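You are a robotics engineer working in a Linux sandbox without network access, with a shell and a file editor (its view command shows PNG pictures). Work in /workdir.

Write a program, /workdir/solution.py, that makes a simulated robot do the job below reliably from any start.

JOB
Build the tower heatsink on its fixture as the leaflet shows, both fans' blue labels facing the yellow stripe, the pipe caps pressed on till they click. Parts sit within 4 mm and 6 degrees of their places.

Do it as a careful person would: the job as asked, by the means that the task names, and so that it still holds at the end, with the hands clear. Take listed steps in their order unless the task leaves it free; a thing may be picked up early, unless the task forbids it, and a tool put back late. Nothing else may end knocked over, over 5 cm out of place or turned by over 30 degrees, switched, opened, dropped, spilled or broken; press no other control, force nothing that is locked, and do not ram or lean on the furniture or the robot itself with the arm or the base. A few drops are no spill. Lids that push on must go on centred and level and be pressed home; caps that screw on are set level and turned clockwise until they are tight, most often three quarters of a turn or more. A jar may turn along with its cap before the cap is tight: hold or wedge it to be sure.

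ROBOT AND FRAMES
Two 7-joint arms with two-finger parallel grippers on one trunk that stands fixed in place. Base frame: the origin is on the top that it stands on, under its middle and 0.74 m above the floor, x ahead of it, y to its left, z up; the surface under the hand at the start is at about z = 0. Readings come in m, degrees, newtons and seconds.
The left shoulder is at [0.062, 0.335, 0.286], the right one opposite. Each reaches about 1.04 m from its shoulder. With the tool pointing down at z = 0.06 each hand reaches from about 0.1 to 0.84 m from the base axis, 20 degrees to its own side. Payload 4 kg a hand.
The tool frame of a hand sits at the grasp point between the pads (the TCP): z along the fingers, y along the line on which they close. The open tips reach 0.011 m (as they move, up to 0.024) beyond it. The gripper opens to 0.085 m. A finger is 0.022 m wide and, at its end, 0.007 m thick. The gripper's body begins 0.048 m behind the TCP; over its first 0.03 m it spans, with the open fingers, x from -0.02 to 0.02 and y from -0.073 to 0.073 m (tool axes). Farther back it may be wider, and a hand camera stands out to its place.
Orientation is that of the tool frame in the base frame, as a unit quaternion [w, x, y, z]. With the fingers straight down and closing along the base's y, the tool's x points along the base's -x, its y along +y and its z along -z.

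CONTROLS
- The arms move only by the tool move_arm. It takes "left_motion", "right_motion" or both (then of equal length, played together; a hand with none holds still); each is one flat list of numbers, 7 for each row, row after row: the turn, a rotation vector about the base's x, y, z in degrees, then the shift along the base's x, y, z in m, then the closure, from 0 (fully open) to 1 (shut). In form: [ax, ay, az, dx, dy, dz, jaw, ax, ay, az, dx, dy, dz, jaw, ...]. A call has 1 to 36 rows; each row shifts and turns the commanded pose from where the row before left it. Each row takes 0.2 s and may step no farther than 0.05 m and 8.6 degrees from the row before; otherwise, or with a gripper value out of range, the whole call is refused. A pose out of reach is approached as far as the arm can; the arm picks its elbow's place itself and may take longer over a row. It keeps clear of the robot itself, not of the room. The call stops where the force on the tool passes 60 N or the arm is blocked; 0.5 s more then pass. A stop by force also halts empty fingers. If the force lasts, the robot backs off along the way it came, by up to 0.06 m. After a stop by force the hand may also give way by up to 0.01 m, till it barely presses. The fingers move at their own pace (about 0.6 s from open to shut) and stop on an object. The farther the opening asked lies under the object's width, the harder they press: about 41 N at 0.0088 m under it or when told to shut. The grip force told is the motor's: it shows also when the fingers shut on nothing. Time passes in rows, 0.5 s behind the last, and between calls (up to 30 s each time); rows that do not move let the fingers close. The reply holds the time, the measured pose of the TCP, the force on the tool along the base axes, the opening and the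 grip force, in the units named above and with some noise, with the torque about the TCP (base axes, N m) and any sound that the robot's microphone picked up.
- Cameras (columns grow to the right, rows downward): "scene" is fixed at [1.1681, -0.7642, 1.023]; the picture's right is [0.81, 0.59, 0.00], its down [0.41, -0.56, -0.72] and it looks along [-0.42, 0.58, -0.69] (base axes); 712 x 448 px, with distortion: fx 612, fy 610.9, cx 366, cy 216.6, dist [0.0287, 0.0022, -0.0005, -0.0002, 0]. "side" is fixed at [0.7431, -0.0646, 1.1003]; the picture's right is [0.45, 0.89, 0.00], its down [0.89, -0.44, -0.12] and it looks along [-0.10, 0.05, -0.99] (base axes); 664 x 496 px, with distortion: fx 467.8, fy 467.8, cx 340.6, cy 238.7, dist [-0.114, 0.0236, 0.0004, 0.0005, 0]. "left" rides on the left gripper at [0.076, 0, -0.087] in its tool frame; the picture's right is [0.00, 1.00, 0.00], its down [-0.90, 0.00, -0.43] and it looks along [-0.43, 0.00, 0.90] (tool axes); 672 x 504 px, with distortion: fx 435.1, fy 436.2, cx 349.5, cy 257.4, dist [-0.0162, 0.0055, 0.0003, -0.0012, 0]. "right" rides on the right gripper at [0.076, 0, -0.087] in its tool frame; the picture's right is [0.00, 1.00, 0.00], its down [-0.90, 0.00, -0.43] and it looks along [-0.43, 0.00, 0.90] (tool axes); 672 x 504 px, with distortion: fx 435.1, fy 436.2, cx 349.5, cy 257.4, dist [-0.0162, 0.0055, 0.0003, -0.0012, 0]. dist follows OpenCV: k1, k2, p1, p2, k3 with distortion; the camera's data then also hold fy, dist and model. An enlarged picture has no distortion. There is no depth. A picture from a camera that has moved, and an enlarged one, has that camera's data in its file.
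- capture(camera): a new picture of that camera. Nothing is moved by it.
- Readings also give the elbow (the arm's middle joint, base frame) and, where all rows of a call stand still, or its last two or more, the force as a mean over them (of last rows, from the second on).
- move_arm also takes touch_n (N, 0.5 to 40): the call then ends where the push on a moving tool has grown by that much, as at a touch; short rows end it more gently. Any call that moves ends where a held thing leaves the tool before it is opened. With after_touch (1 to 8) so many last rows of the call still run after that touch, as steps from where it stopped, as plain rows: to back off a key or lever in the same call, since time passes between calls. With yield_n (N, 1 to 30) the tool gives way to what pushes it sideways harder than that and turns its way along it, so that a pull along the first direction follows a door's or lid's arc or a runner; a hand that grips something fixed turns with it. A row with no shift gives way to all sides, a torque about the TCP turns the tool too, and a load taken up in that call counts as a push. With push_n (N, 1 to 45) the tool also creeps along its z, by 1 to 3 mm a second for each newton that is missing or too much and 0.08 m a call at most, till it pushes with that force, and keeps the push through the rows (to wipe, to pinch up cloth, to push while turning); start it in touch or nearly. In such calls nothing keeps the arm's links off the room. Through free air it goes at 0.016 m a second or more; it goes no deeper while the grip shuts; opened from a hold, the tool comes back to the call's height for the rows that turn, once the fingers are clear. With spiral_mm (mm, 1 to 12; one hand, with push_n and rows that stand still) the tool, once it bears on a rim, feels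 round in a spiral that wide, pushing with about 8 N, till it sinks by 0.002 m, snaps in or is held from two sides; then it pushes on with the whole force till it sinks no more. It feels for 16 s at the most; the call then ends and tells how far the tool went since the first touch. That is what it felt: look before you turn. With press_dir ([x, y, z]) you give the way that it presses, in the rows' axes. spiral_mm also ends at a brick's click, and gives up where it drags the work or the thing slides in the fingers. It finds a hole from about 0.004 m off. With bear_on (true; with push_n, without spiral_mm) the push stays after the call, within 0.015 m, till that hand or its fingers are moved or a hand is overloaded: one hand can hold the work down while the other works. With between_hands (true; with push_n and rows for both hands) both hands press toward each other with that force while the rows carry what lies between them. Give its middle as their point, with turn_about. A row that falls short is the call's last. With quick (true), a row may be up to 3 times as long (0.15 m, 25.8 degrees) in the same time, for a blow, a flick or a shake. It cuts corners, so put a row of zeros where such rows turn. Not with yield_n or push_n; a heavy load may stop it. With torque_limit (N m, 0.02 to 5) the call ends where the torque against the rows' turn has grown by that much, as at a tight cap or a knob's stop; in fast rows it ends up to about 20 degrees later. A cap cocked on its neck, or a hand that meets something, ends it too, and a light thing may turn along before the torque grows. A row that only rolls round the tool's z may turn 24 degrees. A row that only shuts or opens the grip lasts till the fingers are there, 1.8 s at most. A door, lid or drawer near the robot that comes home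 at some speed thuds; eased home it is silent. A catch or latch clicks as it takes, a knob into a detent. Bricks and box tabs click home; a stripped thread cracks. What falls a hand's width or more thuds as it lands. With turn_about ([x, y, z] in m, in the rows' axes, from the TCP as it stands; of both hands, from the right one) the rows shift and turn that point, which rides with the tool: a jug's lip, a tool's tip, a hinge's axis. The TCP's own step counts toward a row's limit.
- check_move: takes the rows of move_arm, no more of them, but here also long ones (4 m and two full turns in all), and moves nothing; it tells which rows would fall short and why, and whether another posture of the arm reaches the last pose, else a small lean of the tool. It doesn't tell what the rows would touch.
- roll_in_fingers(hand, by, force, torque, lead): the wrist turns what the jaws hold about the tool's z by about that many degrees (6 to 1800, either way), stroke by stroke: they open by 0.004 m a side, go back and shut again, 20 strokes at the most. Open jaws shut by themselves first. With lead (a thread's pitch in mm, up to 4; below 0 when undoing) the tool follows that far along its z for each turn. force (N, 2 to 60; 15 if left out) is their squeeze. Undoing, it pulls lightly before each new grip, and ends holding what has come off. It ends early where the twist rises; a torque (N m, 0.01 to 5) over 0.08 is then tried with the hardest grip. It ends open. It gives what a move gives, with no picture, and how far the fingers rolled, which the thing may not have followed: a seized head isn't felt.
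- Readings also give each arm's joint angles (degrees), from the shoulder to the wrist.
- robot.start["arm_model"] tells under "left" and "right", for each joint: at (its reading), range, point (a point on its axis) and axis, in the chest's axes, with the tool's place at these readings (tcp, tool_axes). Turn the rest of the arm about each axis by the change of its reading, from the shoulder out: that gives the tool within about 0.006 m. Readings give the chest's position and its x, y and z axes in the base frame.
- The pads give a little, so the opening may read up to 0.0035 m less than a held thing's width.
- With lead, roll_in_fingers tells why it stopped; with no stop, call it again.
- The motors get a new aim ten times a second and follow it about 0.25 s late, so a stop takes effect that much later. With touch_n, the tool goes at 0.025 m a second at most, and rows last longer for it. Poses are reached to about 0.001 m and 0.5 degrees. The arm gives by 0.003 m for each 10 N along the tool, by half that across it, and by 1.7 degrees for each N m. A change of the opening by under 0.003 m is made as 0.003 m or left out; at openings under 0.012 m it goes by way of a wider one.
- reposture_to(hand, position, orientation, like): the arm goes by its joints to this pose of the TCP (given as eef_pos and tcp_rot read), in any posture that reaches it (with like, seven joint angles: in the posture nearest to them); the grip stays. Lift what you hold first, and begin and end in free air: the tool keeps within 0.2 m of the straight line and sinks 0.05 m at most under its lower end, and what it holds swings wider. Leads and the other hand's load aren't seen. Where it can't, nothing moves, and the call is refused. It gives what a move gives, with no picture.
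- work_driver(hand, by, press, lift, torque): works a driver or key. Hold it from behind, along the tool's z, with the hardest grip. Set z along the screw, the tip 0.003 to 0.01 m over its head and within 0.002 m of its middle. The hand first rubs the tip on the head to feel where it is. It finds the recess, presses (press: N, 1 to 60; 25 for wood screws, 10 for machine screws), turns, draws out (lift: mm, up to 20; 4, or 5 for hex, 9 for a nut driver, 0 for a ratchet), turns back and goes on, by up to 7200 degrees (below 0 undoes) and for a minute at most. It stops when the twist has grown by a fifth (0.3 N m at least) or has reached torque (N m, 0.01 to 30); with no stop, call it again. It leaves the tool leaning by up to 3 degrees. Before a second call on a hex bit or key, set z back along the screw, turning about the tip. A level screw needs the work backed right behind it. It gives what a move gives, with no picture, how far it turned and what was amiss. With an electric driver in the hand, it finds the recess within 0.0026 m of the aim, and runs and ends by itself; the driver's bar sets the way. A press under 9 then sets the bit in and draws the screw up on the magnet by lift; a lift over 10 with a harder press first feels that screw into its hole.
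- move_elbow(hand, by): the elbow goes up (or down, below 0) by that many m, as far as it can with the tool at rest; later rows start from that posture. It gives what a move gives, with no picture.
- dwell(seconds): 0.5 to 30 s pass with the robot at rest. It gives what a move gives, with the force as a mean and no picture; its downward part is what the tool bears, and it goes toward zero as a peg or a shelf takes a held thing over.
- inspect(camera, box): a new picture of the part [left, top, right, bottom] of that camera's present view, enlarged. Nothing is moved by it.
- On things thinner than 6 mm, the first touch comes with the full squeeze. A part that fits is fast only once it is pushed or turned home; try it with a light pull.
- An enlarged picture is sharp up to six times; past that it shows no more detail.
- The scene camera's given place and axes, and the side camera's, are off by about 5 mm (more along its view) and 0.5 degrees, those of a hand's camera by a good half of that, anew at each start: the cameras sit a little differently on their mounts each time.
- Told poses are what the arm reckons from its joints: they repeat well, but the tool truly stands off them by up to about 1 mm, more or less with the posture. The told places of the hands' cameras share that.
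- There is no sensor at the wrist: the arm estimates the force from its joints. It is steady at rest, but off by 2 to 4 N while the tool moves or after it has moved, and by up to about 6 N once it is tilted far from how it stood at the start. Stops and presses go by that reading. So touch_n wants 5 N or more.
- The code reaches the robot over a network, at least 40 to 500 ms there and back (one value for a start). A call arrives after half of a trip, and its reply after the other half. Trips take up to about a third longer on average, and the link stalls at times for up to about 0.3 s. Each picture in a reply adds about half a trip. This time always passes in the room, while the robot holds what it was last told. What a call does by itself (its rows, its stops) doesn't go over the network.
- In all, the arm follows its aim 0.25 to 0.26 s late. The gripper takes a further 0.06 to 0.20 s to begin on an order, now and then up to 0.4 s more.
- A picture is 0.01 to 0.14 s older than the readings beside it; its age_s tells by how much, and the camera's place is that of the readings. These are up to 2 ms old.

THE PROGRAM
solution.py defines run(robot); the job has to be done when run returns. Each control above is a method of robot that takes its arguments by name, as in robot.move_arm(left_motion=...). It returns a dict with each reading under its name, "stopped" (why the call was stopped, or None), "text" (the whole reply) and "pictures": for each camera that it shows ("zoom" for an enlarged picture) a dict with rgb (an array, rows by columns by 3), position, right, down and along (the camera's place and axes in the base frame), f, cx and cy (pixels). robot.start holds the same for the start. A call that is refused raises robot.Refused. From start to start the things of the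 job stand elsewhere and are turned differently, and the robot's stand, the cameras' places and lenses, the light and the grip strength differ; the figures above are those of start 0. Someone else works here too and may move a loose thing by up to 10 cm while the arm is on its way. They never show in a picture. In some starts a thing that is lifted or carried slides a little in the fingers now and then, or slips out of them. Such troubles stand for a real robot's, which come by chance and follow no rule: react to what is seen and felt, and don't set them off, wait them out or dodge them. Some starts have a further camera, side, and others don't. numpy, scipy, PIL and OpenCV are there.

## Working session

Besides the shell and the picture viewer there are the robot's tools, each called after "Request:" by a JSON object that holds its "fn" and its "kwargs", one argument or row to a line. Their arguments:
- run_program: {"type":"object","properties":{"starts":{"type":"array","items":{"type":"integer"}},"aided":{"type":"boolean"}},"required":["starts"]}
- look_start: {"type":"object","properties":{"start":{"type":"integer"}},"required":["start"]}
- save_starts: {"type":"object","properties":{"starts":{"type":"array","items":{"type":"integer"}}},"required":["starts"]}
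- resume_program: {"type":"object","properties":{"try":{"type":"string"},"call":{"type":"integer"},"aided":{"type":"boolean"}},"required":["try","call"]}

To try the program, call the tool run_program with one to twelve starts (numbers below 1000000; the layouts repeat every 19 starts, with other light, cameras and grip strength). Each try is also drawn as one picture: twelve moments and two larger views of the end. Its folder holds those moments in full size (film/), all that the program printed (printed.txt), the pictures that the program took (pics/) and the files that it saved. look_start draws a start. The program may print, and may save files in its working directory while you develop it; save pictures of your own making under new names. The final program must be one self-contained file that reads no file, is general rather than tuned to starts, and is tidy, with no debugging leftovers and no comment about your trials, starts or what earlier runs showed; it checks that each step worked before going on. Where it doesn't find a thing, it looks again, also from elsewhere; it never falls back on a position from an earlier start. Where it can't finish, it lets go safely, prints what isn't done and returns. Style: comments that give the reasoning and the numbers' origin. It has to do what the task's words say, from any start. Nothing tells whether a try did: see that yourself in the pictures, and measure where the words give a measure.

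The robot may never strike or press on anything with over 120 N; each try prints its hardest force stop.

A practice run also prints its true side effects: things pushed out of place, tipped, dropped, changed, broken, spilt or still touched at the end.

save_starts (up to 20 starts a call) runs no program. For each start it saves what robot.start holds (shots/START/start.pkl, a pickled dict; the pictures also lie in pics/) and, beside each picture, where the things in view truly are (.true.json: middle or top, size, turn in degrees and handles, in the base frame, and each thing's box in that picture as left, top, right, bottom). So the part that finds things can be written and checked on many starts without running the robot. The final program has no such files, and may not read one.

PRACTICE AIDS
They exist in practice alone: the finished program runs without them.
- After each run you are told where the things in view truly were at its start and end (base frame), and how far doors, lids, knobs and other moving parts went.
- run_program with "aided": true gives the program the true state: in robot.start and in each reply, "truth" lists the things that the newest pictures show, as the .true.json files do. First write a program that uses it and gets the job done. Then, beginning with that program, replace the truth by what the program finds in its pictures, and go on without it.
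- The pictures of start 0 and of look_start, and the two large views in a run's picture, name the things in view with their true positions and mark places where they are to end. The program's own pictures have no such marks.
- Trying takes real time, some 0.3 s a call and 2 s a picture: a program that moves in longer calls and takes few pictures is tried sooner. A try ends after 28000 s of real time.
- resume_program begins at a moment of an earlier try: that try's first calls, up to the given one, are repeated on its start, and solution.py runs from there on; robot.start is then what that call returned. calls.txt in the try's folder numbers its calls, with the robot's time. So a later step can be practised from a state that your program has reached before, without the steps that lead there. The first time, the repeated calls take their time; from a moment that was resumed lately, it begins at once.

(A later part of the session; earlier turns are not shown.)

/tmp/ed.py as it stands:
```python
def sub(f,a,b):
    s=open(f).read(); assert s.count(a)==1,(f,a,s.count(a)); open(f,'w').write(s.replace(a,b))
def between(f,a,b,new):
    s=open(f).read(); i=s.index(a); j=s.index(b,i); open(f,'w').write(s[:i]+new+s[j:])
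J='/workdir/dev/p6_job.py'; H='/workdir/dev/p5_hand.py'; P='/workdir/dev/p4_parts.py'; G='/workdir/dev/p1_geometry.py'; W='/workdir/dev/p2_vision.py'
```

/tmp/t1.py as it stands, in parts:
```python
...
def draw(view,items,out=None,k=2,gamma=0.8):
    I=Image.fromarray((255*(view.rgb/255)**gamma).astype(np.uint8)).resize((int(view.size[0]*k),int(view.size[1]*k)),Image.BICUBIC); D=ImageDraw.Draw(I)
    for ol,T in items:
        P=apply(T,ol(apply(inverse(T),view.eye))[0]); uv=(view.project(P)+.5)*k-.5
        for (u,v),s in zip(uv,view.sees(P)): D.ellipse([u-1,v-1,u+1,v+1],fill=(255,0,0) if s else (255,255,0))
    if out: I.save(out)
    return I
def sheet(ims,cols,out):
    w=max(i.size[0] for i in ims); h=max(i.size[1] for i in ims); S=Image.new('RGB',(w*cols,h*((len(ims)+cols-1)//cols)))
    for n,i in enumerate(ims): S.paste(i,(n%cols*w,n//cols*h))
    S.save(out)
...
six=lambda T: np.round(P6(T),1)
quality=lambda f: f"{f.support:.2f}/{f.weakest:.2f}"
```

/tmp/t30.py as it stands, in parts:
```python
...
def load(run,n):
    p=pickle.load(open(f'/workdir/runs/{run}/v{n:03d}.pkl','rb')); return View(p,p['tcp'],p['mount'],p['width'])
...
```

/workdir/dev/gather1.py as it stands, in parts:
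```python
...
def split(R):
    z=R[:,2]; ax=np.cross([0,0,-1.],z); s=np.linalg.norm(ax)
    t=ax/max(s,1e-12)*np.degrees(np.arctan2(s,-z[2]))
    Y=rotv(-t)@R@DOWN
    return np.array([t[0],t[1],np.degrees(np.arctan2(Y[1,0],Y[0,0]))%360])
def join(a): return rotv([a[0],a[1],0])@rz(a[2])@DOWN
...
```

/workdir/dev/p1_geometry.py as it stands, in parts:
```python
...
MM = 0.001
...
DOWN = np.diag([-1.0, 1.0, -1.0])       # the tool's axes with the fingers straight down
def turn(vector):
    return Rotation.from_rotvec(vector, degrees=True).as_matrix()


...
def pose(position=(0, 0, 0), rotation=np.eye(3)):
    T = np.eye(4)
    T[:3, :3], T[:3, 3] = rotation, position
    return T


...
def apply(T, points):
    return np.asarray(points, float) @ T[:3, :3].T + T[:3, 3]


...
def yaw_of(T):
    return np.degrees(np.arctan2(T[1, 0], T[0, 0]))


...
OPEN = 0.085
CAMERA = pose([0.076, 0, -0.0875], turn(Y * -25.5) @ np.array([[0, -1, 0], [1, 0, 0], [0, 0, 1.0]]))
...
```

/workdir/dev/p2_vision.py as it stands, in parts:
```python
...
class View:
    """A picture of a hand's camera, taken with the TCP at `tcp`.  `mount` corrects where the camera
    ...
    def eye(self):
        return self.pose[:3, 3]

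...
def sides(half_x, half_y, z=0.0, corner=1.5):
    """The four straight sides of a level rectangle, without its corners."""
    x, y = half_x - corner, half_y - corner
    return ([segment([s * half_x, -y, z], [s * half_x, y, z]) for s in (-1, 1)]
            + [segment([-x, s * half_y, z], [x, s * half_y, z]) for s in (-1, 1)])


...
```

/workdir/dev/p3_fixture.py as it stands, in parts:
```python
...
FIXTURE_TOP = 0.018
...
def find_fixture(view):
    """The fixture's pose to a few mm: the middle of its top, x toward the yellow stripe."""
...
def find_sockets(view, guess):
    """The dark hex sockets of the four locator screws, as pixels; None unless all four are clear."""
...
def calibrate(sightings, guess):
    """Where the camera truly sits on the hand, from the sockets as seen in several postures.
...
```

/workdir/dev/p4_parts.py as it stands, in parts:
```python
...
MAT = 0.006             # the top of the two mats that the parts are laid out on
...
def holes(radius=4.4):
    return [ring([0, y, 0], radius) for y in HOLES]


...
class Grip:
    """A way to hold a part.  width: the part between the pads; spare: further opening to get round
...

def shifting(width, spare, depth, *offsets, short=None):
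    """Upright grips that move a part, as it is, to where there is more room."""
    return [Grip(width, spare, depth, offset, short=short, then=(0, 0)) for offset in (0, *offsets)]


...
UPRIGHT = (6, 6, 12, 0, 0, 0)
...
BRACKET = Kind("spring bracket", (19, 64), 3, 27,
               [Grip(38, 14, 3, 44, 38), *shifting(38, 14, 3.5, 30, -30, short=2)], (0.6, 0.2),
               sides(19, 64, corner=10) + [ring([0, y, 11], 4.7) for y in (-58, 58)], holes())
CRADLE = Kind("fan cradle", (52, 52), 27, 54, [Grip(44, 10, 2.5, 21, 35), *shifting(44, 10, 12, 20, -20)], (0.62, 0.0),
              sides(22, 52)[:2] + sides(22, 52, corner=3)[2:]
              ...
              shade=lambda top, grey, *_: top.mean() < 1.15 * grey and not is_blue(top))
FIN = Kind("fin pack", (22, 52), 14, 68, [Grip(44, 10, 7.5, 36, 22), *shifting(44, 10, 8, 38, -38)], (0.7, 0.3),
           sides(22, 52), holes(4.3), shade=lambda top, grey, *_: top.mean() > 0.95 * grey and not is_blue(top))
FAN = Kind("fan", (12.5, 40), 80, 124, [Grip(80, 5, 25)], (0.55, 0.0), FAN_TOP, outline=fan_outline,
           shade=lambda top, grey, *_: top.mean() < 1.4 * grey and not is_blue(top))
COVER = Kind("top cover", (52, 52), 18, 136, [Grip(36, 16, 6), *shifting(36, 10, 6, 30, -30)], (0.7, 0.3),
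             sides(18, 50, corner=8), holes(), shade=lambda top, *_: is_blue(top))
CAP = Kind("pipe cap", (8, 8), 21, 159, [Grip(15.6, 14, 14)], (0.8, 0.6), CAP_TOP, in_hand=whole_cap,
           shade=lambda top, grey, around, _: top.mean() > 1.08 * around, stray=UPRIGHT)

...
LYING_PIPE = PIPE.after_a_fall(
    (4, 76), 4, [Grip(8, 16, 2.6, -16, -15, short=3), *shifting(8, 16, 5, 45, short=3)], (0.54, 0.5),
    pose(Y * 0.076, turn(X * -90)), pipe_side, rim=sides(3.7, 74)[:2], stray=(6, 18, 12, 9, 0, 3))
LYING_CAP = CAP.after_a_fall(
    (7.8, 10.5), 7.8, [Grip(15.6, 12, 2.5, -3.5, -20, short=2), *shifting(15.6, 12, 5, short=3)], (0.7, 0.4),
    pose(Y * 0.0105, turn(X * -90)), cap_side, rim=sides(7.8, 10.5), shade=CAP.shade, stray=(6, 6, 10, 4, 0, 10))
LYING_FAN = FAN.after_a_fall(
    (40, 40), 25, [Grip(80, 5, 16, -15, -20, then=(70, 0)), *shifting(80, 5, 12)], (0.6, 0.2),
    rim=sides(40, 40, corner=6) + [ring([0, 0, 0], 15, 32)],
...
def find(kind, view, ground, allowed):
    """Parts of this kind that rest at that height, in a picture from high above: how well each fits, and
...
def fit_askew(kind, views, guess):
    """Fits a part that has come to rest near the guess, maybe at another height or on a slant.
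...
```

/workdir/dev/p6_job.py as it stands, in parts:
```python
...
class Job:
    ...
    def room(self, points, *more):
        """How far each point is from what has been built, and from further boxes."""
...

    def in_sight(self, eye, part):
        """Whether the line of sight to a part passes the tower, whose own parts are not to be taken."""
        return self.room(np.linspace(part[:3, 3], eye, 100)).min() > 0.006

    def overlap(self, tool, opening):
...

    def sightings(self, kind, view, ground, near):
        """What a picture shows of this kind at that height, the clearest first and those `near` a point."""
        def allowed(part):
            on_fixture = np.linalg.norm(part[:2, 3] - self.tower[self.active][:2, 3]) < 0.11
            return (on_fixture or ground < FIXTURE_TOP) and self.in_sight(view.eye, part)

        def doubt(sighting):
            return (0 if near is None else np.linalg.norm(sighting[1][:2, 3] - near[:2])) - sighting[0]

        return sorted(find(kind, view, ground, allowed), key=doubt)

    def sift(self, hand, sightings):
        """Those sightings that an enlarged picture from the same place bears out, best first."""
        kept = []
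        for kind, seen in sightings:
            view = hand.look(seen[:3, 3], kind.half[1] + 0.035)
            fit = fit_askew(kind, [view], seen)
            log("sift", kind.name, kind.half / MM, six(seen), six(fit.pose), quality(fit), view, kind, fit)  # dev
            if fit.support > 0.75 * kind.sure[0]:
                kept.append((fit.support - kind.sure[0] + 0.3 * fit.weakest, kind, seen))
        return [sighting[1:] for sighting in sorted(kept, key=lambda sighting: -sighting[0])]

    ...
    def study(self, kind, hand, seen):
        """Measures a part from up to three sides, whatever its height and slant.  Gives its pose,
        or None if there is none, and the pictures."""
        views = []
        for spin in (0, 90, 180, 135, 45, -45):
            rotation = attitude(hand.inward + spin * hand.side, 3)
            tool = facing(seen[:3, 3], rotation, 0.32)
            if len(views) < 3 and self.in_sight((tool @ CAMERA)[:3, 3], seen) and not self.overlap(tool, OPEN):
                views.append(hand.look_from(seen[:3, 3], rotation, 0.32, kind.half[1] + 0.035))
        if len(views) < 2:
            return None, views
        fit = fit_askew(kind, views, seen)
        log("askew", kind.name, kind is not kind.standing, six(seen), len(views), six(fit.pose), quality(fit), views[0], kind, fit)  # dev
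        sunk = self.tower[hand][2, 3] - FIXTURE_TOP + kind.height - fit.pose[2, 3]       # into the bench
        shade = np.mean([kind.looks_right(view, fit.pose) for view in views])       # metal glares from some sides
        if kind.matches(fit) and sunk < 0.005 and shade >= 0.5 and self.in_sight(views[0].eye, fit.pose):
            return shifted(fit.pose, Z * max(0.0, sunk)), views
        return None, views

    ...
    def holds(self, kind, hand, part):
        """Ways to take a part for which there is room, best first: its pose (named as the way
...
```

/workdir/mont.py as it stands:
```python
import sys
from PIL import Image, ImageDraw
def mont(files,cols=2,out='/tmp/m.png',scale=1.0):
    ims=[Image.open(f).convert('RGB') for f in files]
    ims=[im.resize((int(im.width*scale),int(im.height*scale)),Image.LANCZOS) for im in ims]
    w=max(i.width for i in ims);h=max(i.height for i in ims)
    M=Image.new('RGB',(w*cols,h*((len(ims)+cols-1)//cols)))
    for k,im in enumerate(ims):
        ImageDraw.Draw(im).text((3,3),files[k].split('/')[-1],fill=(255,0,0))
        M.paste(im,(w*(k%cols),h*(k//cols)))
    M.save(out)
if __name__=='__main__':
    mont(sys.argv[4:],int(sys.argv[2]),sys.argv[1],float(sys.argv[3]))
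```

View /tmp/m.png

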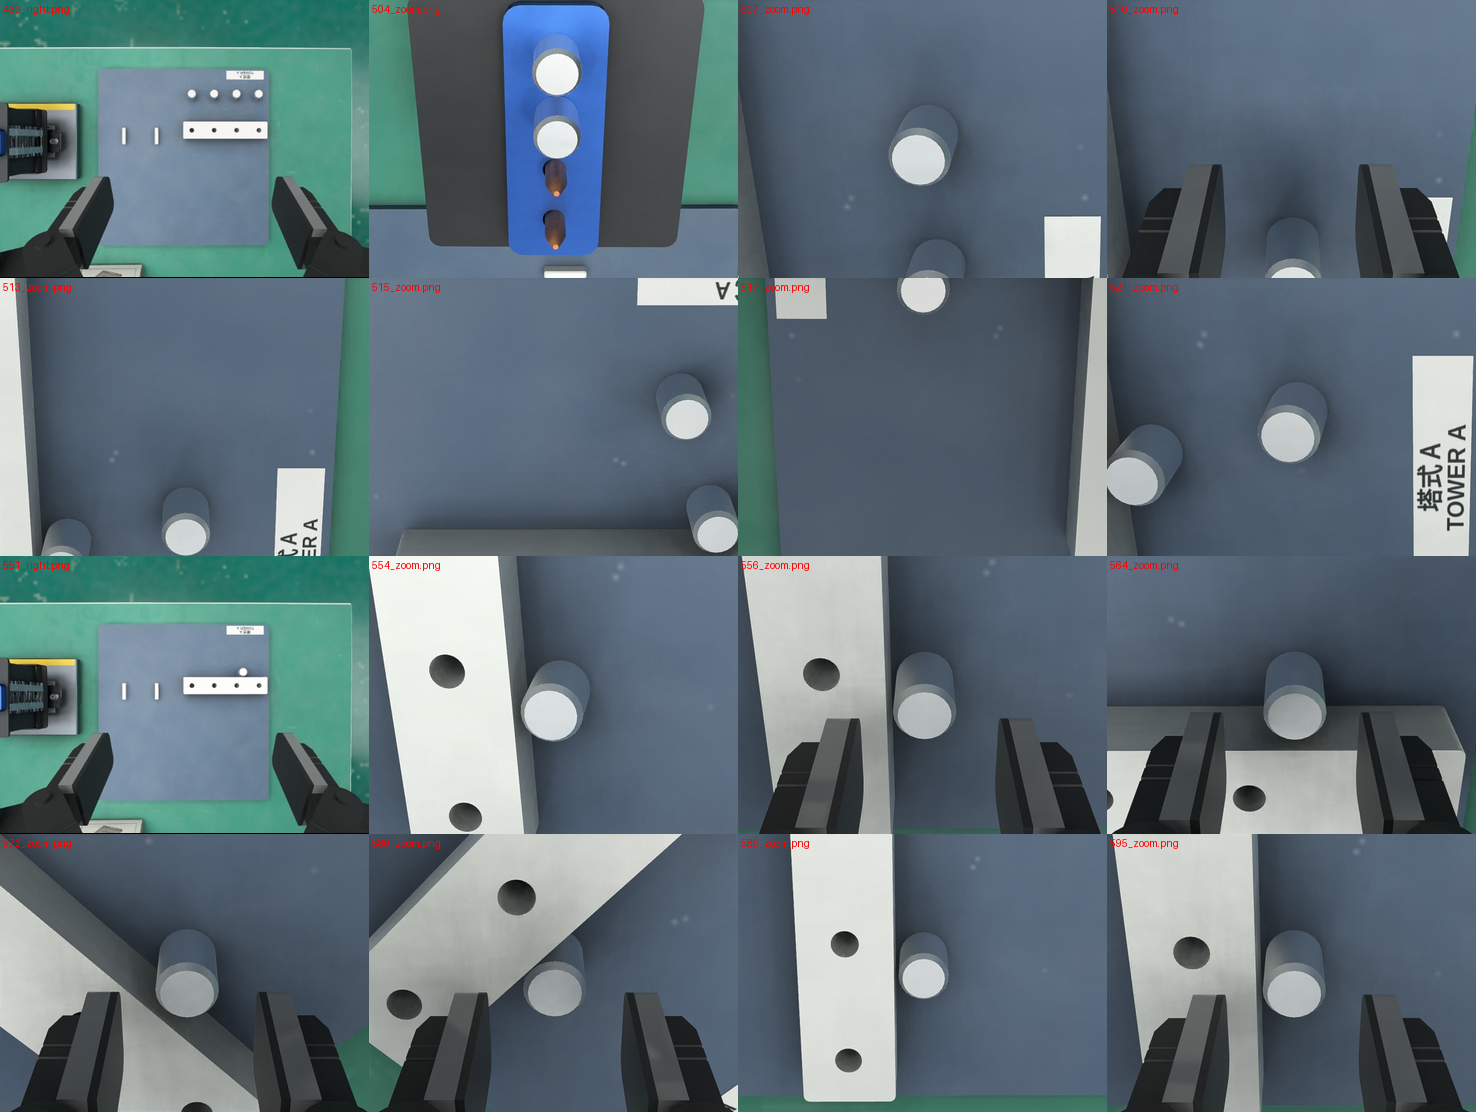

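```bash
cd /workdir/runs/059_start147; awk '$2>150 && $2<520' calls.txt | awk '{printf "%s:%s:%s ", $1,$2,substr($4,1,4)} END{print ""}'; cd pics; python3 - <<'EOF'
import glob,json
fs=sorted(glob.glob('*.json'),key=lambda f:int(f.split('_')[0]))
for f in fs[20:75]: print(f[:-5],[round(v*1000) for v in json.load(open(f))['position']],end='; ')
EOF
```

```text
67:154.7:move 68:154.8:capt 69:161.2:move 70:161.2:insp 71:163.1:move 72:165.3:move 73:165.3:insp 74:166.6:move 75:167.6:move 76:171.8:move 77:173.5:move 78:175.1:move 79:179.6:move 80:180.8:move 81:182.9:move 82:184.1:move 83:185.6:move 84:185.7:insp 85:191.2:move 86:191.2:insp 87:196.9:move 88:197.0:insp 89:203.2:move 90:203.3:capt 91:206.7:move 92:206.8:insp 93:208.0:insp 94:209.9:move 95:215.8:move 96:217.4:move 97:217.5:insp 98:222.5:move 99:224.0:move 100:224.1:insp 101:229.1:move 102:230.7:move 103:230.7:insp 104:241.4:move 105:243.6:move 106:251.4:move 107:252.3:move 108:252.4:capt 109:253.6:move 110:255.4:move 111:257.1:move 112:258.7:move 113:266.5:move 114:267.2:move 115:267.3:capt 116:268.7:move 117:272.7:move 118:273.6:move 119:276.7:move 120:278.3:move 121:280.0:move 122:281.6:move 123:281.6:insp 124:289.6:move 125:290.6:move 126:290.6:capt 127:296.9:move 128:297.0:insp 129:298.9:move 130:301.0:move 131:301.1:insp 132:302.4:move 133:306.5:move 134:308.3:move 135:309.9:move 136:313.5:move 137:314.6:move 138:316.6:move 139:317.8:move 140:319.3:move 141:319.4:insp 142:324.8:move 143:324.9:insp 144:330.6:move 145:330.6:insp 146:336.9:move 147:336.9:capt 148:340.5:move 149:340.5:insp 150:341.4:insp 151:342.2:insp 152:343.2:insp 153:344.4:insp 154:345.4:insp 155:346.3:insp 156:347.8:move 157:353.7:move 158:353.8:insp 159:359.0:move 160:359.1:insp 161:364.3:move 162:364.3:insp 163:368.2:move 164:376.0:move 165:377.5:move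 166:379.1:move 167:379.1:insp 168:384.1:move 169:385.7:move 170:385.8:insp 171:390.8:move 172:392.3:move 173:392.4:insp 174:396.4:move 175:404.2:move 176:405.9:move 177:406.0:insp 178:411.2:move 179:411.2:insp 180:416.4:move 181:416.5:insp 182:420.5:move 183:428.2:move 184:430.0:move 185:430.1:insp 186:435.3:move 187:435.3:insp 188:440.5:move 189:440.6:insp 190:448.9:move 191:448.9:capt 192:455.3:move 193:455.3:insp 194:457.2:move 195:459.4:move 196:459.4:insp 197:460.7:move 198:464.9:move 199:466.7:move 200:468.2:move 201:474.4:move 202:474.4:capt 203:475.9:move 204:479.8:move 205:480.8:move 206:484.0:move 207:485.5:move 208:486.9:move 209:488.4:move 210:488.5:insp 211:493.2:move 212:493.2:insp 213:495.2:move 214:497.4:move 215:497.4:insp 216:498.7:move 217:502.9:move 218:504.6:move 219:506.2:move 220:512.6:move 221:512.6:capt 222:514.0:move 223:515.0:move 224:519.0:move 225:519.9:move 
076_zoom [500, 76, 151]; 085_zoom [500, 76, 332]; 087_right [505, -289, 449]; 090_zoom [555, -252, 359]; 093_zoom [521, -253, 283]; 106_zoom [490, 110, 488]; 108_zoom [576, 33, 443]; 111_zoom [501, 109, 443]; 113_right [464, 34, 449]; 115_zoom [463, 34, 448]; 116_zoom [463, 34, 448]; 121_zoom [401, 218, 304]; 125_zoom [523, 94, 304]; 128_zoom [402, -29, 304]; 134_right [376, 200, 119]; 142_right [458, -51, 245]; 151_zoom [530, -52, 341]; 155_right [506, -289, 449]; 157_zoom [555, -212, 359]; 160_zoom [520, -213, 284]; 171_zoom [490, 80, 491]; 174_zoom [576, 13, 444]; 176_zoom [501, 87, 444]; 178_right [466, 4, 450]; 180_zoom [466, 4, 450]; 181_zoom [466, 4, 450]; 182_zoom [466, 4, 450]; 184_zoom [466, 4, 450]; 185_zoom [466, 4, 450]; 186_zoom [466, 4, 450]; 187_zoom [466, 4, 450]; 190_zoom [464, 110, 318]; 192_zoom [587, -13, 318]; 195_zoom [465, -136, 318]; 200_zoom [532, 143, 306]; 204_zoom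 [654, 20, 306]; 207_zoom [531, -102, 306]; 212_zoom [531, 144, 317]; 214_zoom [655, 21, 317]; 216_zoom [533, -101, 316]; 221_zoom [451, 110, 452]; 223_zoom [573, -13, 452]; 225_zoom [451, -136, 453]; 227_right [504, -288, 449]; 230_zoom [555, -293, 359]; 233_zoom [521, -293, 284]; 239_right [459, 88, 279]; 248_zoom [532, 87, 333]; 250_zoom [556, -334, 359]; 253_zoom [521, -334, 285]; 260_right [460, 63, 278]; 269_zoom [532, 64, 333]; 272_right [506, -289, 450]; 275_zoom [502, 93, 452]; 277_zoom [625, -31, 452]; 
```

```bash
cd /workdir/runs/059_start147/pics; python3 /workdir/mont.py /tmp/m.png 4 0.55 106_zoom.png 113_right.png 121_zoom.png 134_right.png 171_zoom.png 178_right.png 190_zoom.png 192_zoom.png 200_zoom.png 204_zoom.png 207_zoom.png 269_zoom.png
```

```text
(no output)
```

View /tmp/m.png

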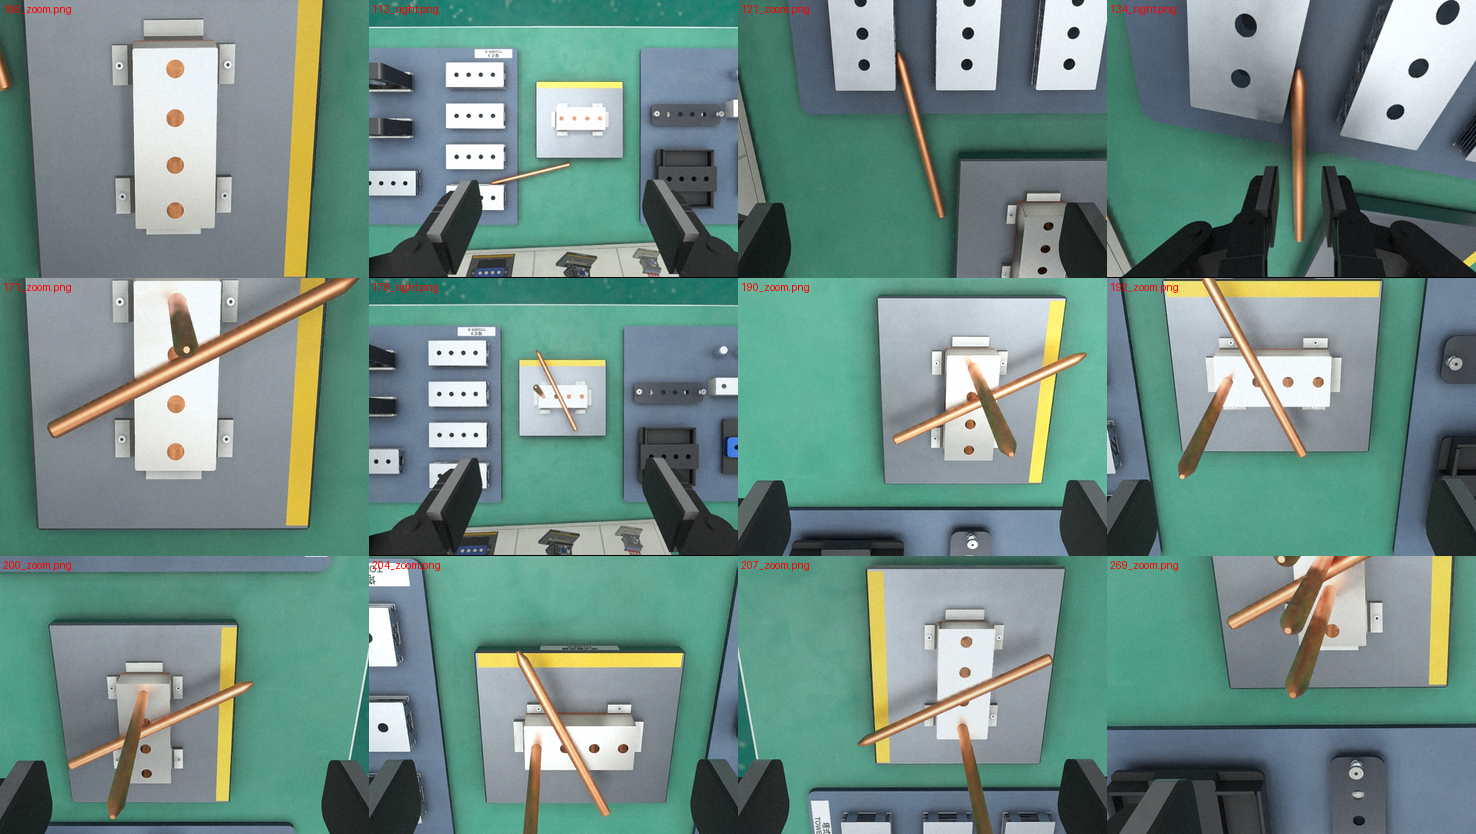

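```bash
cd /workdir; python3 - <<'EOF'
import glob,re,pickle,numpy as np,os
rows=[]
for d in sorted(glob.glob('runs/*')):
    f=d+'/log.txt'
    if not os.path.exists(f) or not os.path.exists(d+'/state.pkl'): continue
    L=open(f).read().split('\n')
    if any(l.startswith('DROP') for l in L): continue
    tw=np.array(pickle.load(open(d+'/state.pkl','rb'))[0]['tower']['right'])[:3,3]*1e3
    for i,l in enumerate(L):
        m=re.match(r'TROUBLE the (.*) slipped out of the fingers \[(.*)\]',l)
        if m:
            p=np.array(m.group(2).split(),float)
            mv=[x for x in L[:i] if x.startswith('      mv')]
            t=[float(x.split()[2]) for x in mv[-3:]]
            nxt=next((x for x in L[i+1:] if x.startswith(('----','FAILED'))),'')
            rows.append((d[5:],m.group(1),np.round(p[:2]-tw[:2]).astype(int),int(p[2]),round(t[-1]-t[-2],1),nxt[:30]))
seen=set()
for r in rows:
    key=(r[0].split('_')[1],r[1],tuple(r[2]//30))
    if key in seen: continue
    seen.add(key); print(*r)
EOF
```

```text
015_start16 heat pipe [-42  10] 289 4.7 ---- heat pipe [0, -11, 0] 379
015_start2 spring bracket [  10 -254] 57 1.6 ---- fan cradle [0, 0, 0] 443.
027_start101 heat pipe [-43 -11] 311 5.4 ---- heat pipe [0, -33, 0] 360
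027_start102 fin pack [-145  249] 200 1.5 ---- fin pack [0, 0, 42] 640.4
027_start104 fan [-24 235] 262 2.8 ---- fan [35, 0, 0] 738.3
027_start106 top cover [-25 -98] 229 3.4 FAILED no loose top cover was 
027_start109 fan cradle [-104 -226] 246 1.8 ---- fin pack [0, 0, 0] 486.1
027_start109 fin pack [-66 233] 247 2.0 FAILED no loose fin pack was f
027_start110 fan cradle [-106 -224] 74 1.6 ---- fin pack [0, 0, 0] 552.8
027_start110 top cover [-22 -86] 227 3.9 FAILED no loose top cover was 
031_start106 top cover [   8 -145] 231 1.8 
033_start102 fin pack [ 78 246] 209 1.7 ---- fin pack [0, 0, 42] 676.5
044_start119 base block [-1  1] 219 3.3 FAILED no loose base block was
047_start123 heat pipe [-42  33] 192 6.6 ---- heat pipe [0, 11, 0] 359.
047_start123 fin pack [ 81 236] 64 1.8 ---- fin pack [0, 0, 56] 1253.
047_start130 fan [-36  55] 261 4.0 ---- fan [35, 0, 0] 965.6
047_start132 fin pack [-115  396] 211 1.5 ---- fin pack [0, 0, 28] 623.1
047_start133 fin pack [-125  260] 64 1.5 ---- fin pack [0, 0, 14] 787.0
047_start134 heat pipe [-41 -32] 327 4.7 ---- spring bracket [0, 0, 0] 
053_start133 fin pack [ 23 263] 65 1.5 
055_start135 fin pack [ 85 236] 62 2.0 ---- fin pack [0, 0, 56] 744.3
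055_start135 fan [ 70 351] 226 1.7 ---- top cover [0, 0, 0] 1024.
055_start137 spring bracket [   8 -254] 61 1.8 ---- fan cradle [0, 0, 0] 487.
055_start137 fan cradle [-106 -224] 81 0.8 ---- fin pack [0, 0, 0] 635.1
```

```bash
cd /workdir; python3 - <<'EOF'
import glob,re,os,numpy as np
seen=set()
for d in sorted(glob.glob('runs/*')):
    f=d+'/log.txt'
    if not os.path.exists(f): continue
    T=open(f).read()
    if 'DROP' in T: continue
    for step in T.split('\n---- ')[1:]:
        L=[l for l in step.split('\n') if not l.startswith('      mv')]
        if any('slipped' in l for l in L): continue
        C=[(np.array(m.group(1).split(),float),float(m.group(2))) for l in L if l.startswith('close') for m in [re.search(r'\[(.*?)\] q ([\d.]+)',l)] if m]
        if len(C)>2 and np.linalg.norm(C[0][0][:2]-C[-1][0][:2])>3 and C[0][1]>0.7:
            key=(d.split('_')[1],L[0][:8])
            if key in seen: continue
            seen.add(key)
            print(d[5:],L[0][:22],C[0][0][:2],'->',np.round(C[-1][0][:2]-C[0][0][:2]),'yaw',C[-1][0][5], 'touched',sum('touched at' in l for l in L))
EOF
```

```text
014_start2 base block [0, 0, 0] 9 [ 584.8 -244.3] -> [17. 26.] yaw -0.9 touched 0
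014_start2 fin pack [0, 0, 56] 66 [286.1 174.2] -> [-4.  0.] yaw 0.2 touched 0
015_start13 fin pack [0, 0, 14] 51 [359.2 140.4] -> [12. 28.] yaw 0.6 touched 0
015_start13 pipe cap [0, 33, 0] 91 [ 585.3 -460.1] -> [ -0. 120.] yaw 0.0 touched 0
015_start2 fan cradle [0, 0, 0] 4 [ 394.9 -239.9] -> [ 49. -45.] yaw -3.1 touched 0
015_start7 pipe cap [0, 33, 0] 87 [ 635.1 -329.8] -> [ 0. 40.] yaw 0.0 touched 0
027_start101 pipe cap [0, 11, 0] 11 [ 584.9 -370.1] -> [ 0. 80.] yaw 0.0 touched 0
027_start106 base block [0, 0, 0] 1 [ 586.2 -194.4] -> [ 16. -26.] yaw -0.2 touched 0
027_start17 fin pack [0, 0, 42] 65 [506.7 204.5] -> [-74.  -1.] yaw 0.9 touched 0
027_start18 fin pack [0, 0, 28] 62 [506.2 140.7] -> [-74.   0.] yaw 0.1 touched 0
044_start111 fin pack [0, 0, 28] 58 [384.8 300.1] -> [ 122. -160.] yaw -0.1 touched 0
044_start112 base block [0, 0, 0] 1 [ 584.7 -194.8] -> [-18. -25.] yaw -0.5 touched 0
044_start117 pipe cap [0, 11, 0] 87 [ 635.1 -329.7] -> [  0. -40.] yaw 0.0 touched 0
044_start121 fin pack [0, 0, 56] 70 [481.3 204.8] -> [60.  4.] yaw -1.0 touched 0
047_start123 fan cradle [0, 0, 0] 9 [ 393.8 -190.4] -> [49. 23.] yaw -3.9 touched 0
047_start124 pipe cap [0, -33, 0] 1 [ 584.6 -369.2] -> [28. 79.] yaw 0.0 touched 0
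047_start126 fin pack [0, 0, 28] 57 [409.3 189.5] -> [74. -0.] yaw -0.2 touched 0
047_start129 fin pack [0, 0, 0] 427 [510.4 155.7] -> [-127.  157.] yaw 1.7 touched 0
047_start133 base block [0, 0, 0] 1 [ 634.8 -195.5] -> [-26. -27.] yaw 2.1 touched 0
055_start136 fin pack [0, 0, 14] 50 [557.1 190.1] -> [74. -0.] yaw -0.0 touched 0
055_start138 fin pack [0, 0, 14] 55 [386.2 314.2] -> [30. -5.] yaw 0.2 touched 0
055_start141 fin pack [0, 0, 14] 56 [359.3 149.5] -> [ 26. 160.] yaw 0.1 touched 0
055_start142 fin pack [0, 0, 0] 452 [385.1 350.2] -> [ 196. -160.] yaw -0.1 touched 0
```

```bash
cd /workdir; cat > /tmp/off.py <<'EOF'
exec(''.join(open(f).read() for f in sorted(__import__('glob').glob('/workdir/dev/p[5-6]_*.py'))) if 0 else '')
exec(open('/tmp/t1.py').read())
exec(''.join(open(f).read() for f in sorted(glob.glob('/workdir/dev/p[5-6]_*.py'))))
import json
def pic(run,name,mount=np.eye(4),w=OPEN):
    p=json.load(open(f'/workdir/runs/{run}/pics/{name}.json')); p['rgb']=np.asarray(Image.open(f'/workdir/runs/{run}/pics/{name}.png').convert('RGB'))
    v=View(p,np.zeros(3),np.eye(4),w); return View(p,np.array(p['position'])-v.eye,mount,w)
def names(run): return sorted((f.split('/')[-1][:-5] for f in glob.glob(f'/workdir/runs/{run}/pics/*.json')),key=lambda f:int(f.split('_')[0]))
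def cal(run):
    N=names(run)[4:]; fx=find_fixture(pic(run,N[0])); out={}
    for hand,ns in (('left',N[1:7]),('right',N[7:13])):
        S=[(v,find_sockets(v,fx)) for v in (pic(run,n) for n in ns)]
        m,fx,e=calibrate([s for s in S if s[1] is not None],fx); out[hand]=(m,fx); print(hand,six(m),six(fx),e)
    return out
def fake(c,done,hand='right'):
    j=Job.__new__(Job); j.active=hand; j.tower={hand:c[hand][1]}; j.done=done; return j
EOF
cat > /tmp/e3.py <<'EOF'
exec(open('/tmp/ed.py').read())
sub(J,'''    def in_sight(self, eye, part):
        """Whether the line of sight to a part passes the tower, whose own parts are not to be taken."""
        return self.room(np.linspace(part[:3, 3], eye, 100)).min() > 0.006
''','''    def in_sight(self, eye, kind, part):
        """Whether most of a part's length is seen clear of the tower.  The tower's own parts are not
        to be taken, but a pipe that has fallen across the base is."""
        points = apply(part, np.outer(np.linspace(-1, 1, 7), Y) * kind.half[1])
        return np.median([self.room(np.linspace(point, eye, 100)).min() for point in points]) > 0.006
''')
sub(J,'self.in_sight(view.eye, part)','self.in_sight(view.eye, kind, part)')
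sub(J,'self.in_sight((tool @ CAMERA)[:3, 3], seen)','self.in_sight((tool @ CAMERA)[:3, 3], kind, seen)')
sub(J,'self.in_sight(views[0].eye, fit.pose)','self.in_sight(views[0].eye, kind, fit.pose)')
EOF
python3 /tmp/e3.py; cat > /tmp/t3.py <<'EOF'
exec(open('/tmp/off.py').read())
R='059_start147'; c=cal(R); m=c['right'][0]; j=fake(c,2)
v=pic(R,'178_right',m); ims=[]
for g in (MAT,FIXTURE_TOP,FIXTURE_TOP+.024):
    t=time.time(); S=j.sightings(LYING_PIPE,v,g,v.eye); print(g,time.time()-t,[(round(s,2),six(T)) for s,T in S])
    ims.append(draw(v,[(LYING_PIPE.outline,T) for s,T in S],k=1))
    for vs in (['190_zoom','192_zoom','195_zoom'],['200_zoom','204_zoom','207_zoom']):
        vs=[pic(R,n,m) for n in vs]
        f=fit_askew(LYING_PIPE,vs,S[0][1]); print('   ',six(f.pose),quality(f),j.in_sight(vs[0].eye,LYING_PIPE,f.pose)); ims.append(draw(vs[0],[(LYING_PIPE.outline,f.pose)],k=1))
sheet(ims,3,'/tmp/m.png')
EOF
python3 /tmp/t3.py
```

```text
left [ 0.3  1.7 -2.5 -0.1  0.   0.2] [498.8   1.5  19.3   0.    0.    0.1] 0.0847487006735575
right [-0.8  0.4 -3.1  0.2  0.1  0.2] [500.    0.7  18.4   0.    0.   -0.2] 0.11112707949378456
0.006 0.793781042098999 [(np.float64(0.99), array([512.9,  10.9,  10. ,   0. ,   0. , 117. ]))]
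    [510.9  11.6  45.4   0.2  -0.1 -63.7] 0.81/0.84 True
    [511.4  12.3  46.4  -0.1   0.  -63.5] 0.70/0.61 True
0.018 0.6897451877593994 [(np.float64(0.98), array([509.9,  10. ,  22. ,   0. ,   0. , 117. ]))]
    [510.9  11.6  45.4   0.2  -0.1 -63.7] 0.82/0.84 True
    [511.4  12.3  46.4  -0.1  -0.  -63.5] 0.70/0.61 True
0.041999999999999996 0.6381163597106934 [(np.float64(0.93), array([511.2,  11.8,  46. ,   0. ,   0. , 117. ]))]
    [510.9  11.6  45.5   0.2  -0.1 -63.7] 0.82/0.84 True
    [511.1  11.8  47.3   1.1  -0.7 -63.9] 0.73/0.69 True
```

View /tmp/m.png

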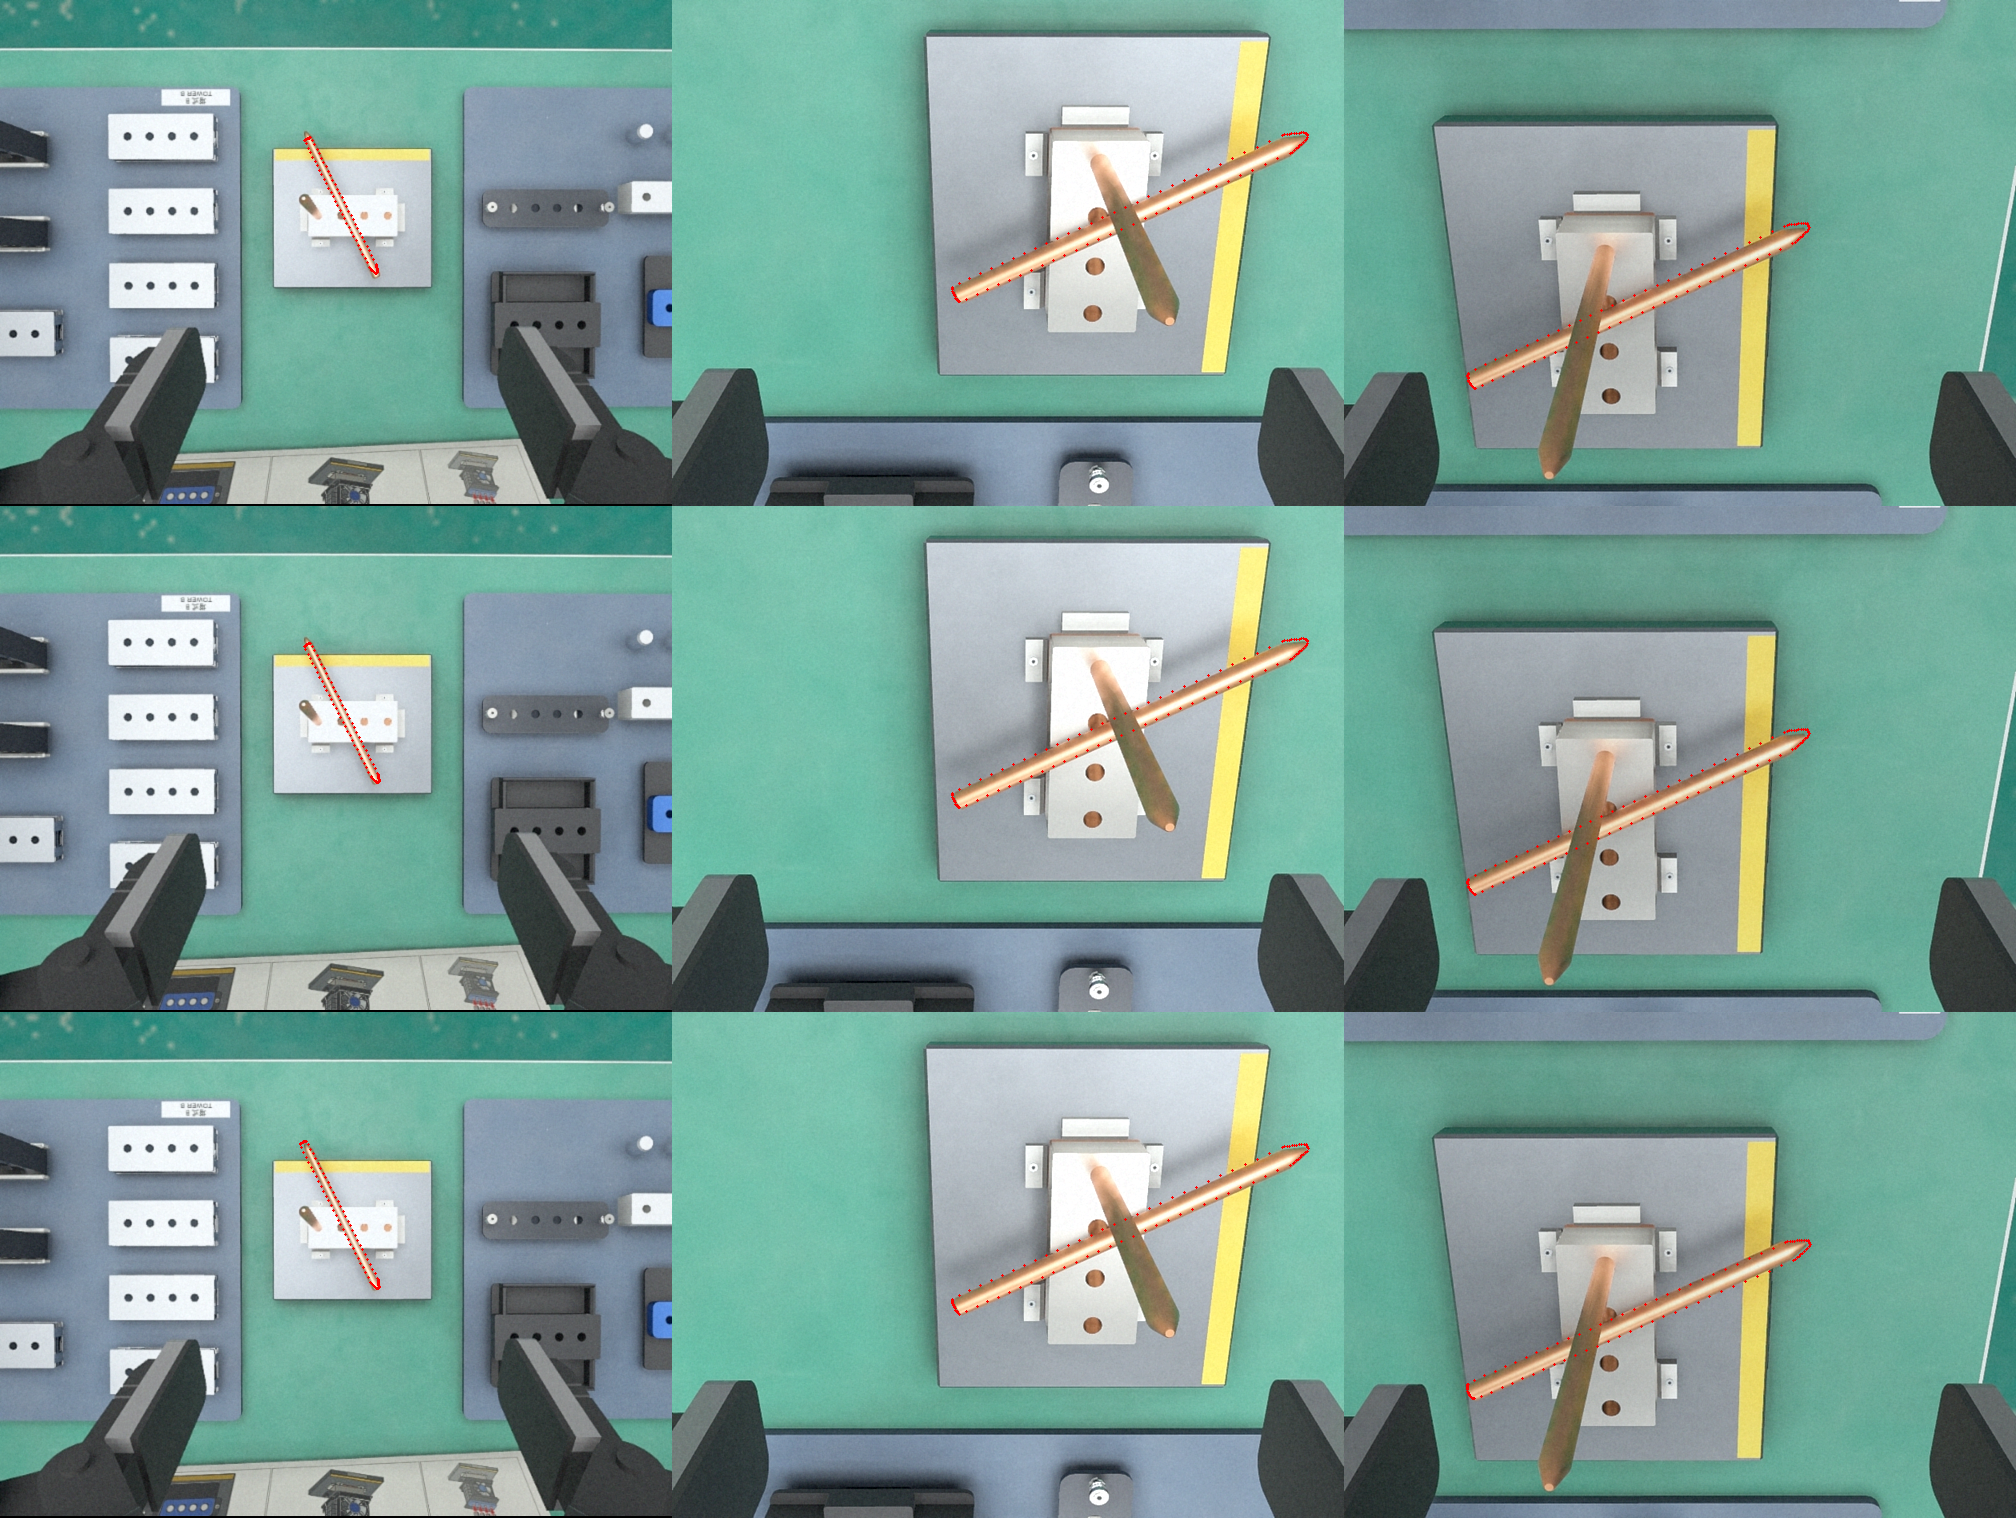

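```bash
cd /workdir; cat > /tmp/e4.py <<'EOF'
exec(open('/tmp/ed.py').read())
sub(J,'''        """Whether most of a part's length is seen clear of the tower.  The tower's own parts are not
        to be taken, but a pipe that has fallen across the base is."""
        points = apply(part, np.outer(np.linspace(-1, 1, 7), Y) * kind.half[1])
        return np.median([self.room(np.linspace(point, eye, 100)).min() for point in points]) > 0.006
''','''        """Whether over a third of a part's length is seen clear of the tower.  The tower's own parts
        are not to be taken, but a pipe that has fallen across the base is."""
        points = apply(part, np.outer(np.linspace(-1, 1, 7), Y) * kind.half[1])
        return sum(self.room(np.linspace(point, eye, 100)).min() > 0.006 for point in points) >= 3
''')
between(J,'    def sightings(self','    def sift(','''    def sightings(self, kind, view, ground, near):
        """What a picture shows of this kind at that height, the clearest first.  If a part was lost
        `near` a point, only what lies round there counts, for it may be in the way of the next one."""
        def away(part, point):
            return 0 if point is None else np.linalg.norm(part[:2, 3] - point[:2])

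        def allowed(part):
            on_fixture = away(part, self.tower[self.active][:3, 3]) < 0.11
            return ((on_fixture or ground < FIXTURE_TOP) and away(part, near) < 0.18
                    and self.in_sight(view.eye, kind, part))

        return sorted(find(kind, view, ground, allowed), key=lambda sighting: away(sighting[1], near) - sighting[0])

''')
sub(P,'''[Grip(44, 10, 7.5, 36, 22), *shifting(44, 10, 8, 38, -38)], (0.7, 0.3),
           sides(22, 52), holes(4.3), shade=''','''[Grip(44, 10, 7.5, 36, 22), *shifting(44, 8, 10, 38, -38, 53, -53)],
           (0.7, 0.3), sides(22, 52), holes(4.3),
           shade=''')
sub(P,'''[Grip(15.6, 14, 14)], (0.8, 0.6), CAP_TOP, in_hand=whole_cap,
           shade=lambda top, grey, around, _: top.mean() > 1.08 * around, stray=UPRIGHT)''','''[Grip(15.6, 14, 14), *shifting(15.6, 10, 10, 7, -7)[1:]], (0.8, 0.6),
           CAP_TOP, in_hand=whole_cap, shade=lambda top, grey, around, _: top.mean() > 1.08 * around, stray=UPRIGHT)''')
sub(P,'''*shifting(8, 16, 5, 45, short=3)], (0.54, 0.5),''','''*shifting(8, 16, 5, 45, -45, -62, short=3)], (0.54, 0.5),''')
sub(P,'''def shifting(width, spare, depth, *offsets, short=None):
    """Upright grips that move a part, as it is, to where there is more room."""
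    return [Grip(width, spare, depth, offset, short=short, then=(0, 0)) for offset in (0, *offsets)]''','''def shifting(width, spare, depth, *offsets, short=None):
    """Upright grips that move a part, as it is, to where there is more room."""
    return [Grip(width, spare, depth, offset, short=short, then=(0, 0)) for offset in offsets]''')
import re
s=open(P).read()
s=s.replace('shifting(38, 14, 3.5, 30','shifting(38, 14, 3.5, 0, 30').replace('shifting(44, 10, 12, 20','shifting(44, 10, 12, 0, 20').replace('shifting(44, 8, 10, 38','shifting(44, 8, 10, 0, 38').replace('shifting(36, 10, 6, 30','shifting(36, 10, 6, 0, 30').replace('7, -7)[1:]','7, -7)').replace('shifting(8, 16, 5, 45','shifting(8, 16, 5, 0, 45').replace('shifting(15.6, 12, 5, short','shifting(15.6, 12, 5, 0, short').replace('shifting(80, 5, 12)','shifting(80, 5, 12, 0)')
open(P,'w').write(s)
EOF
python3 /tmp/e4.py; grep -n "shifting(" dev/p4_parts.py; cat > /tmp/t4.py <<'EOF'
exec(open('/tmp/off.py').read())
R='059_start147'; c=cal(R)
class Hd: side=-1; inward=270
h=Hd()
for done in (1,2,4):
    j=fake(c,done); j.right='right'; j.right=h
    T=pose(np.array([510.9,11.6,45.4])*MM,turn([0,0,-63.7]))
    print(done,[(g.tips[0]*1e3,g.lean,round(yaw_of(n@t@pose(rotation=DOWN)))) for n,g,t in j.holds(LYING_PIPE,h,T)])
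EOF
python3 /tmp/t4.py
```

```text
125:def shifting(width, spare, depth, *offsets, short=None):
180:               [Grip(38, 14, 3, 44, 38), *shifting(38, 14, 3.5, 0, 30, -30, short=2)], (0.6, 0.2),
182:CRADLE = Kind("fan cradle", (52, 52), 27, 54, [Grip(44, 10, 2.5, 21, 35), *shifting(44, 10, 12, 0, 20, -20)], (0.62, 0.0),
186:FIN = Kind("fin pack", (22, 52), 14, 68, [Grip(44, 10, 7.5, 36, 22), *shifting(44, 8, 10, 0, 38, -38, 53, -53)],
191:COVER = Kind("top cover", (52, 52), 18, 136, [Grip(36, 16, 6), *shifting(36, 10, 6, 0, 30, -30)], (0.7, 0.3),
193:CAP = Kind("pipe cap", (8, 8), 21, 159, [Grip(15.6, 14, 14), *shifting(15.6, 10, 10, 7, -7)], (0.8, 0.6),
199:    (4, 76), 4, [Grip(8, 16, 2.6, -16, -15, short=3), *shifting(8, 16, 5, 0, 45, -45, -62, short=3)], (0.54, 0.5),
202:    (7.8, 10.5), 7.8, [Grip(15.6, 12, 2.5, -3.5, -20, short=2), *shifting(15.6, 12, 5, 0, short=3)], (0.7, 0.4),
205:    (40, 40), 25, [Grip(80, 5, 16, -15, -20, then=(70, 0)), *shifting(80, 5, 12, 0)], (0.6, 0.2),
left [ 0.3  1.7 -2.5 -0.1  0.   0.2] [498.8   1.5  19.3   0.    0.    0.1] 0.0847487006735575
right [-0.8  0.4 -3.1  0.2  0.1  0.2] [500.    0.7  18.4   0.    0.   -0.2] 0.11112707949378456
1 [(np.float64(-16.0), -15, -154), (np.float64(0.0), 0, -154), (np.float64(0.0), 0, 26), (np.float64(45.0), 0, -154), (np.float64(45.0), 0, 26), (np.float64(-45.0), 0, -154), (np.float64(-45.0), 0, 26), (np.float64(-62.0), 0, -154), (np.float64(-62.0), 0, 26)]
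2 [(np.float64(-16.0), -15, -154), (np.float64(45.0), 0, -154), (np.float64(45.0), 0, 26), (np.float64(-45.0), 0, -154), (np.float64(-45.0), 0, 26), (np.float64(-62.0), 0, -154), (np.float64(-62.0), 0, 26)]
4 [(np.float64(-16.0), -15, -154), (np.float64(-45.0), 0, -154), (np.float64(-62.0), 0, -154)]
```

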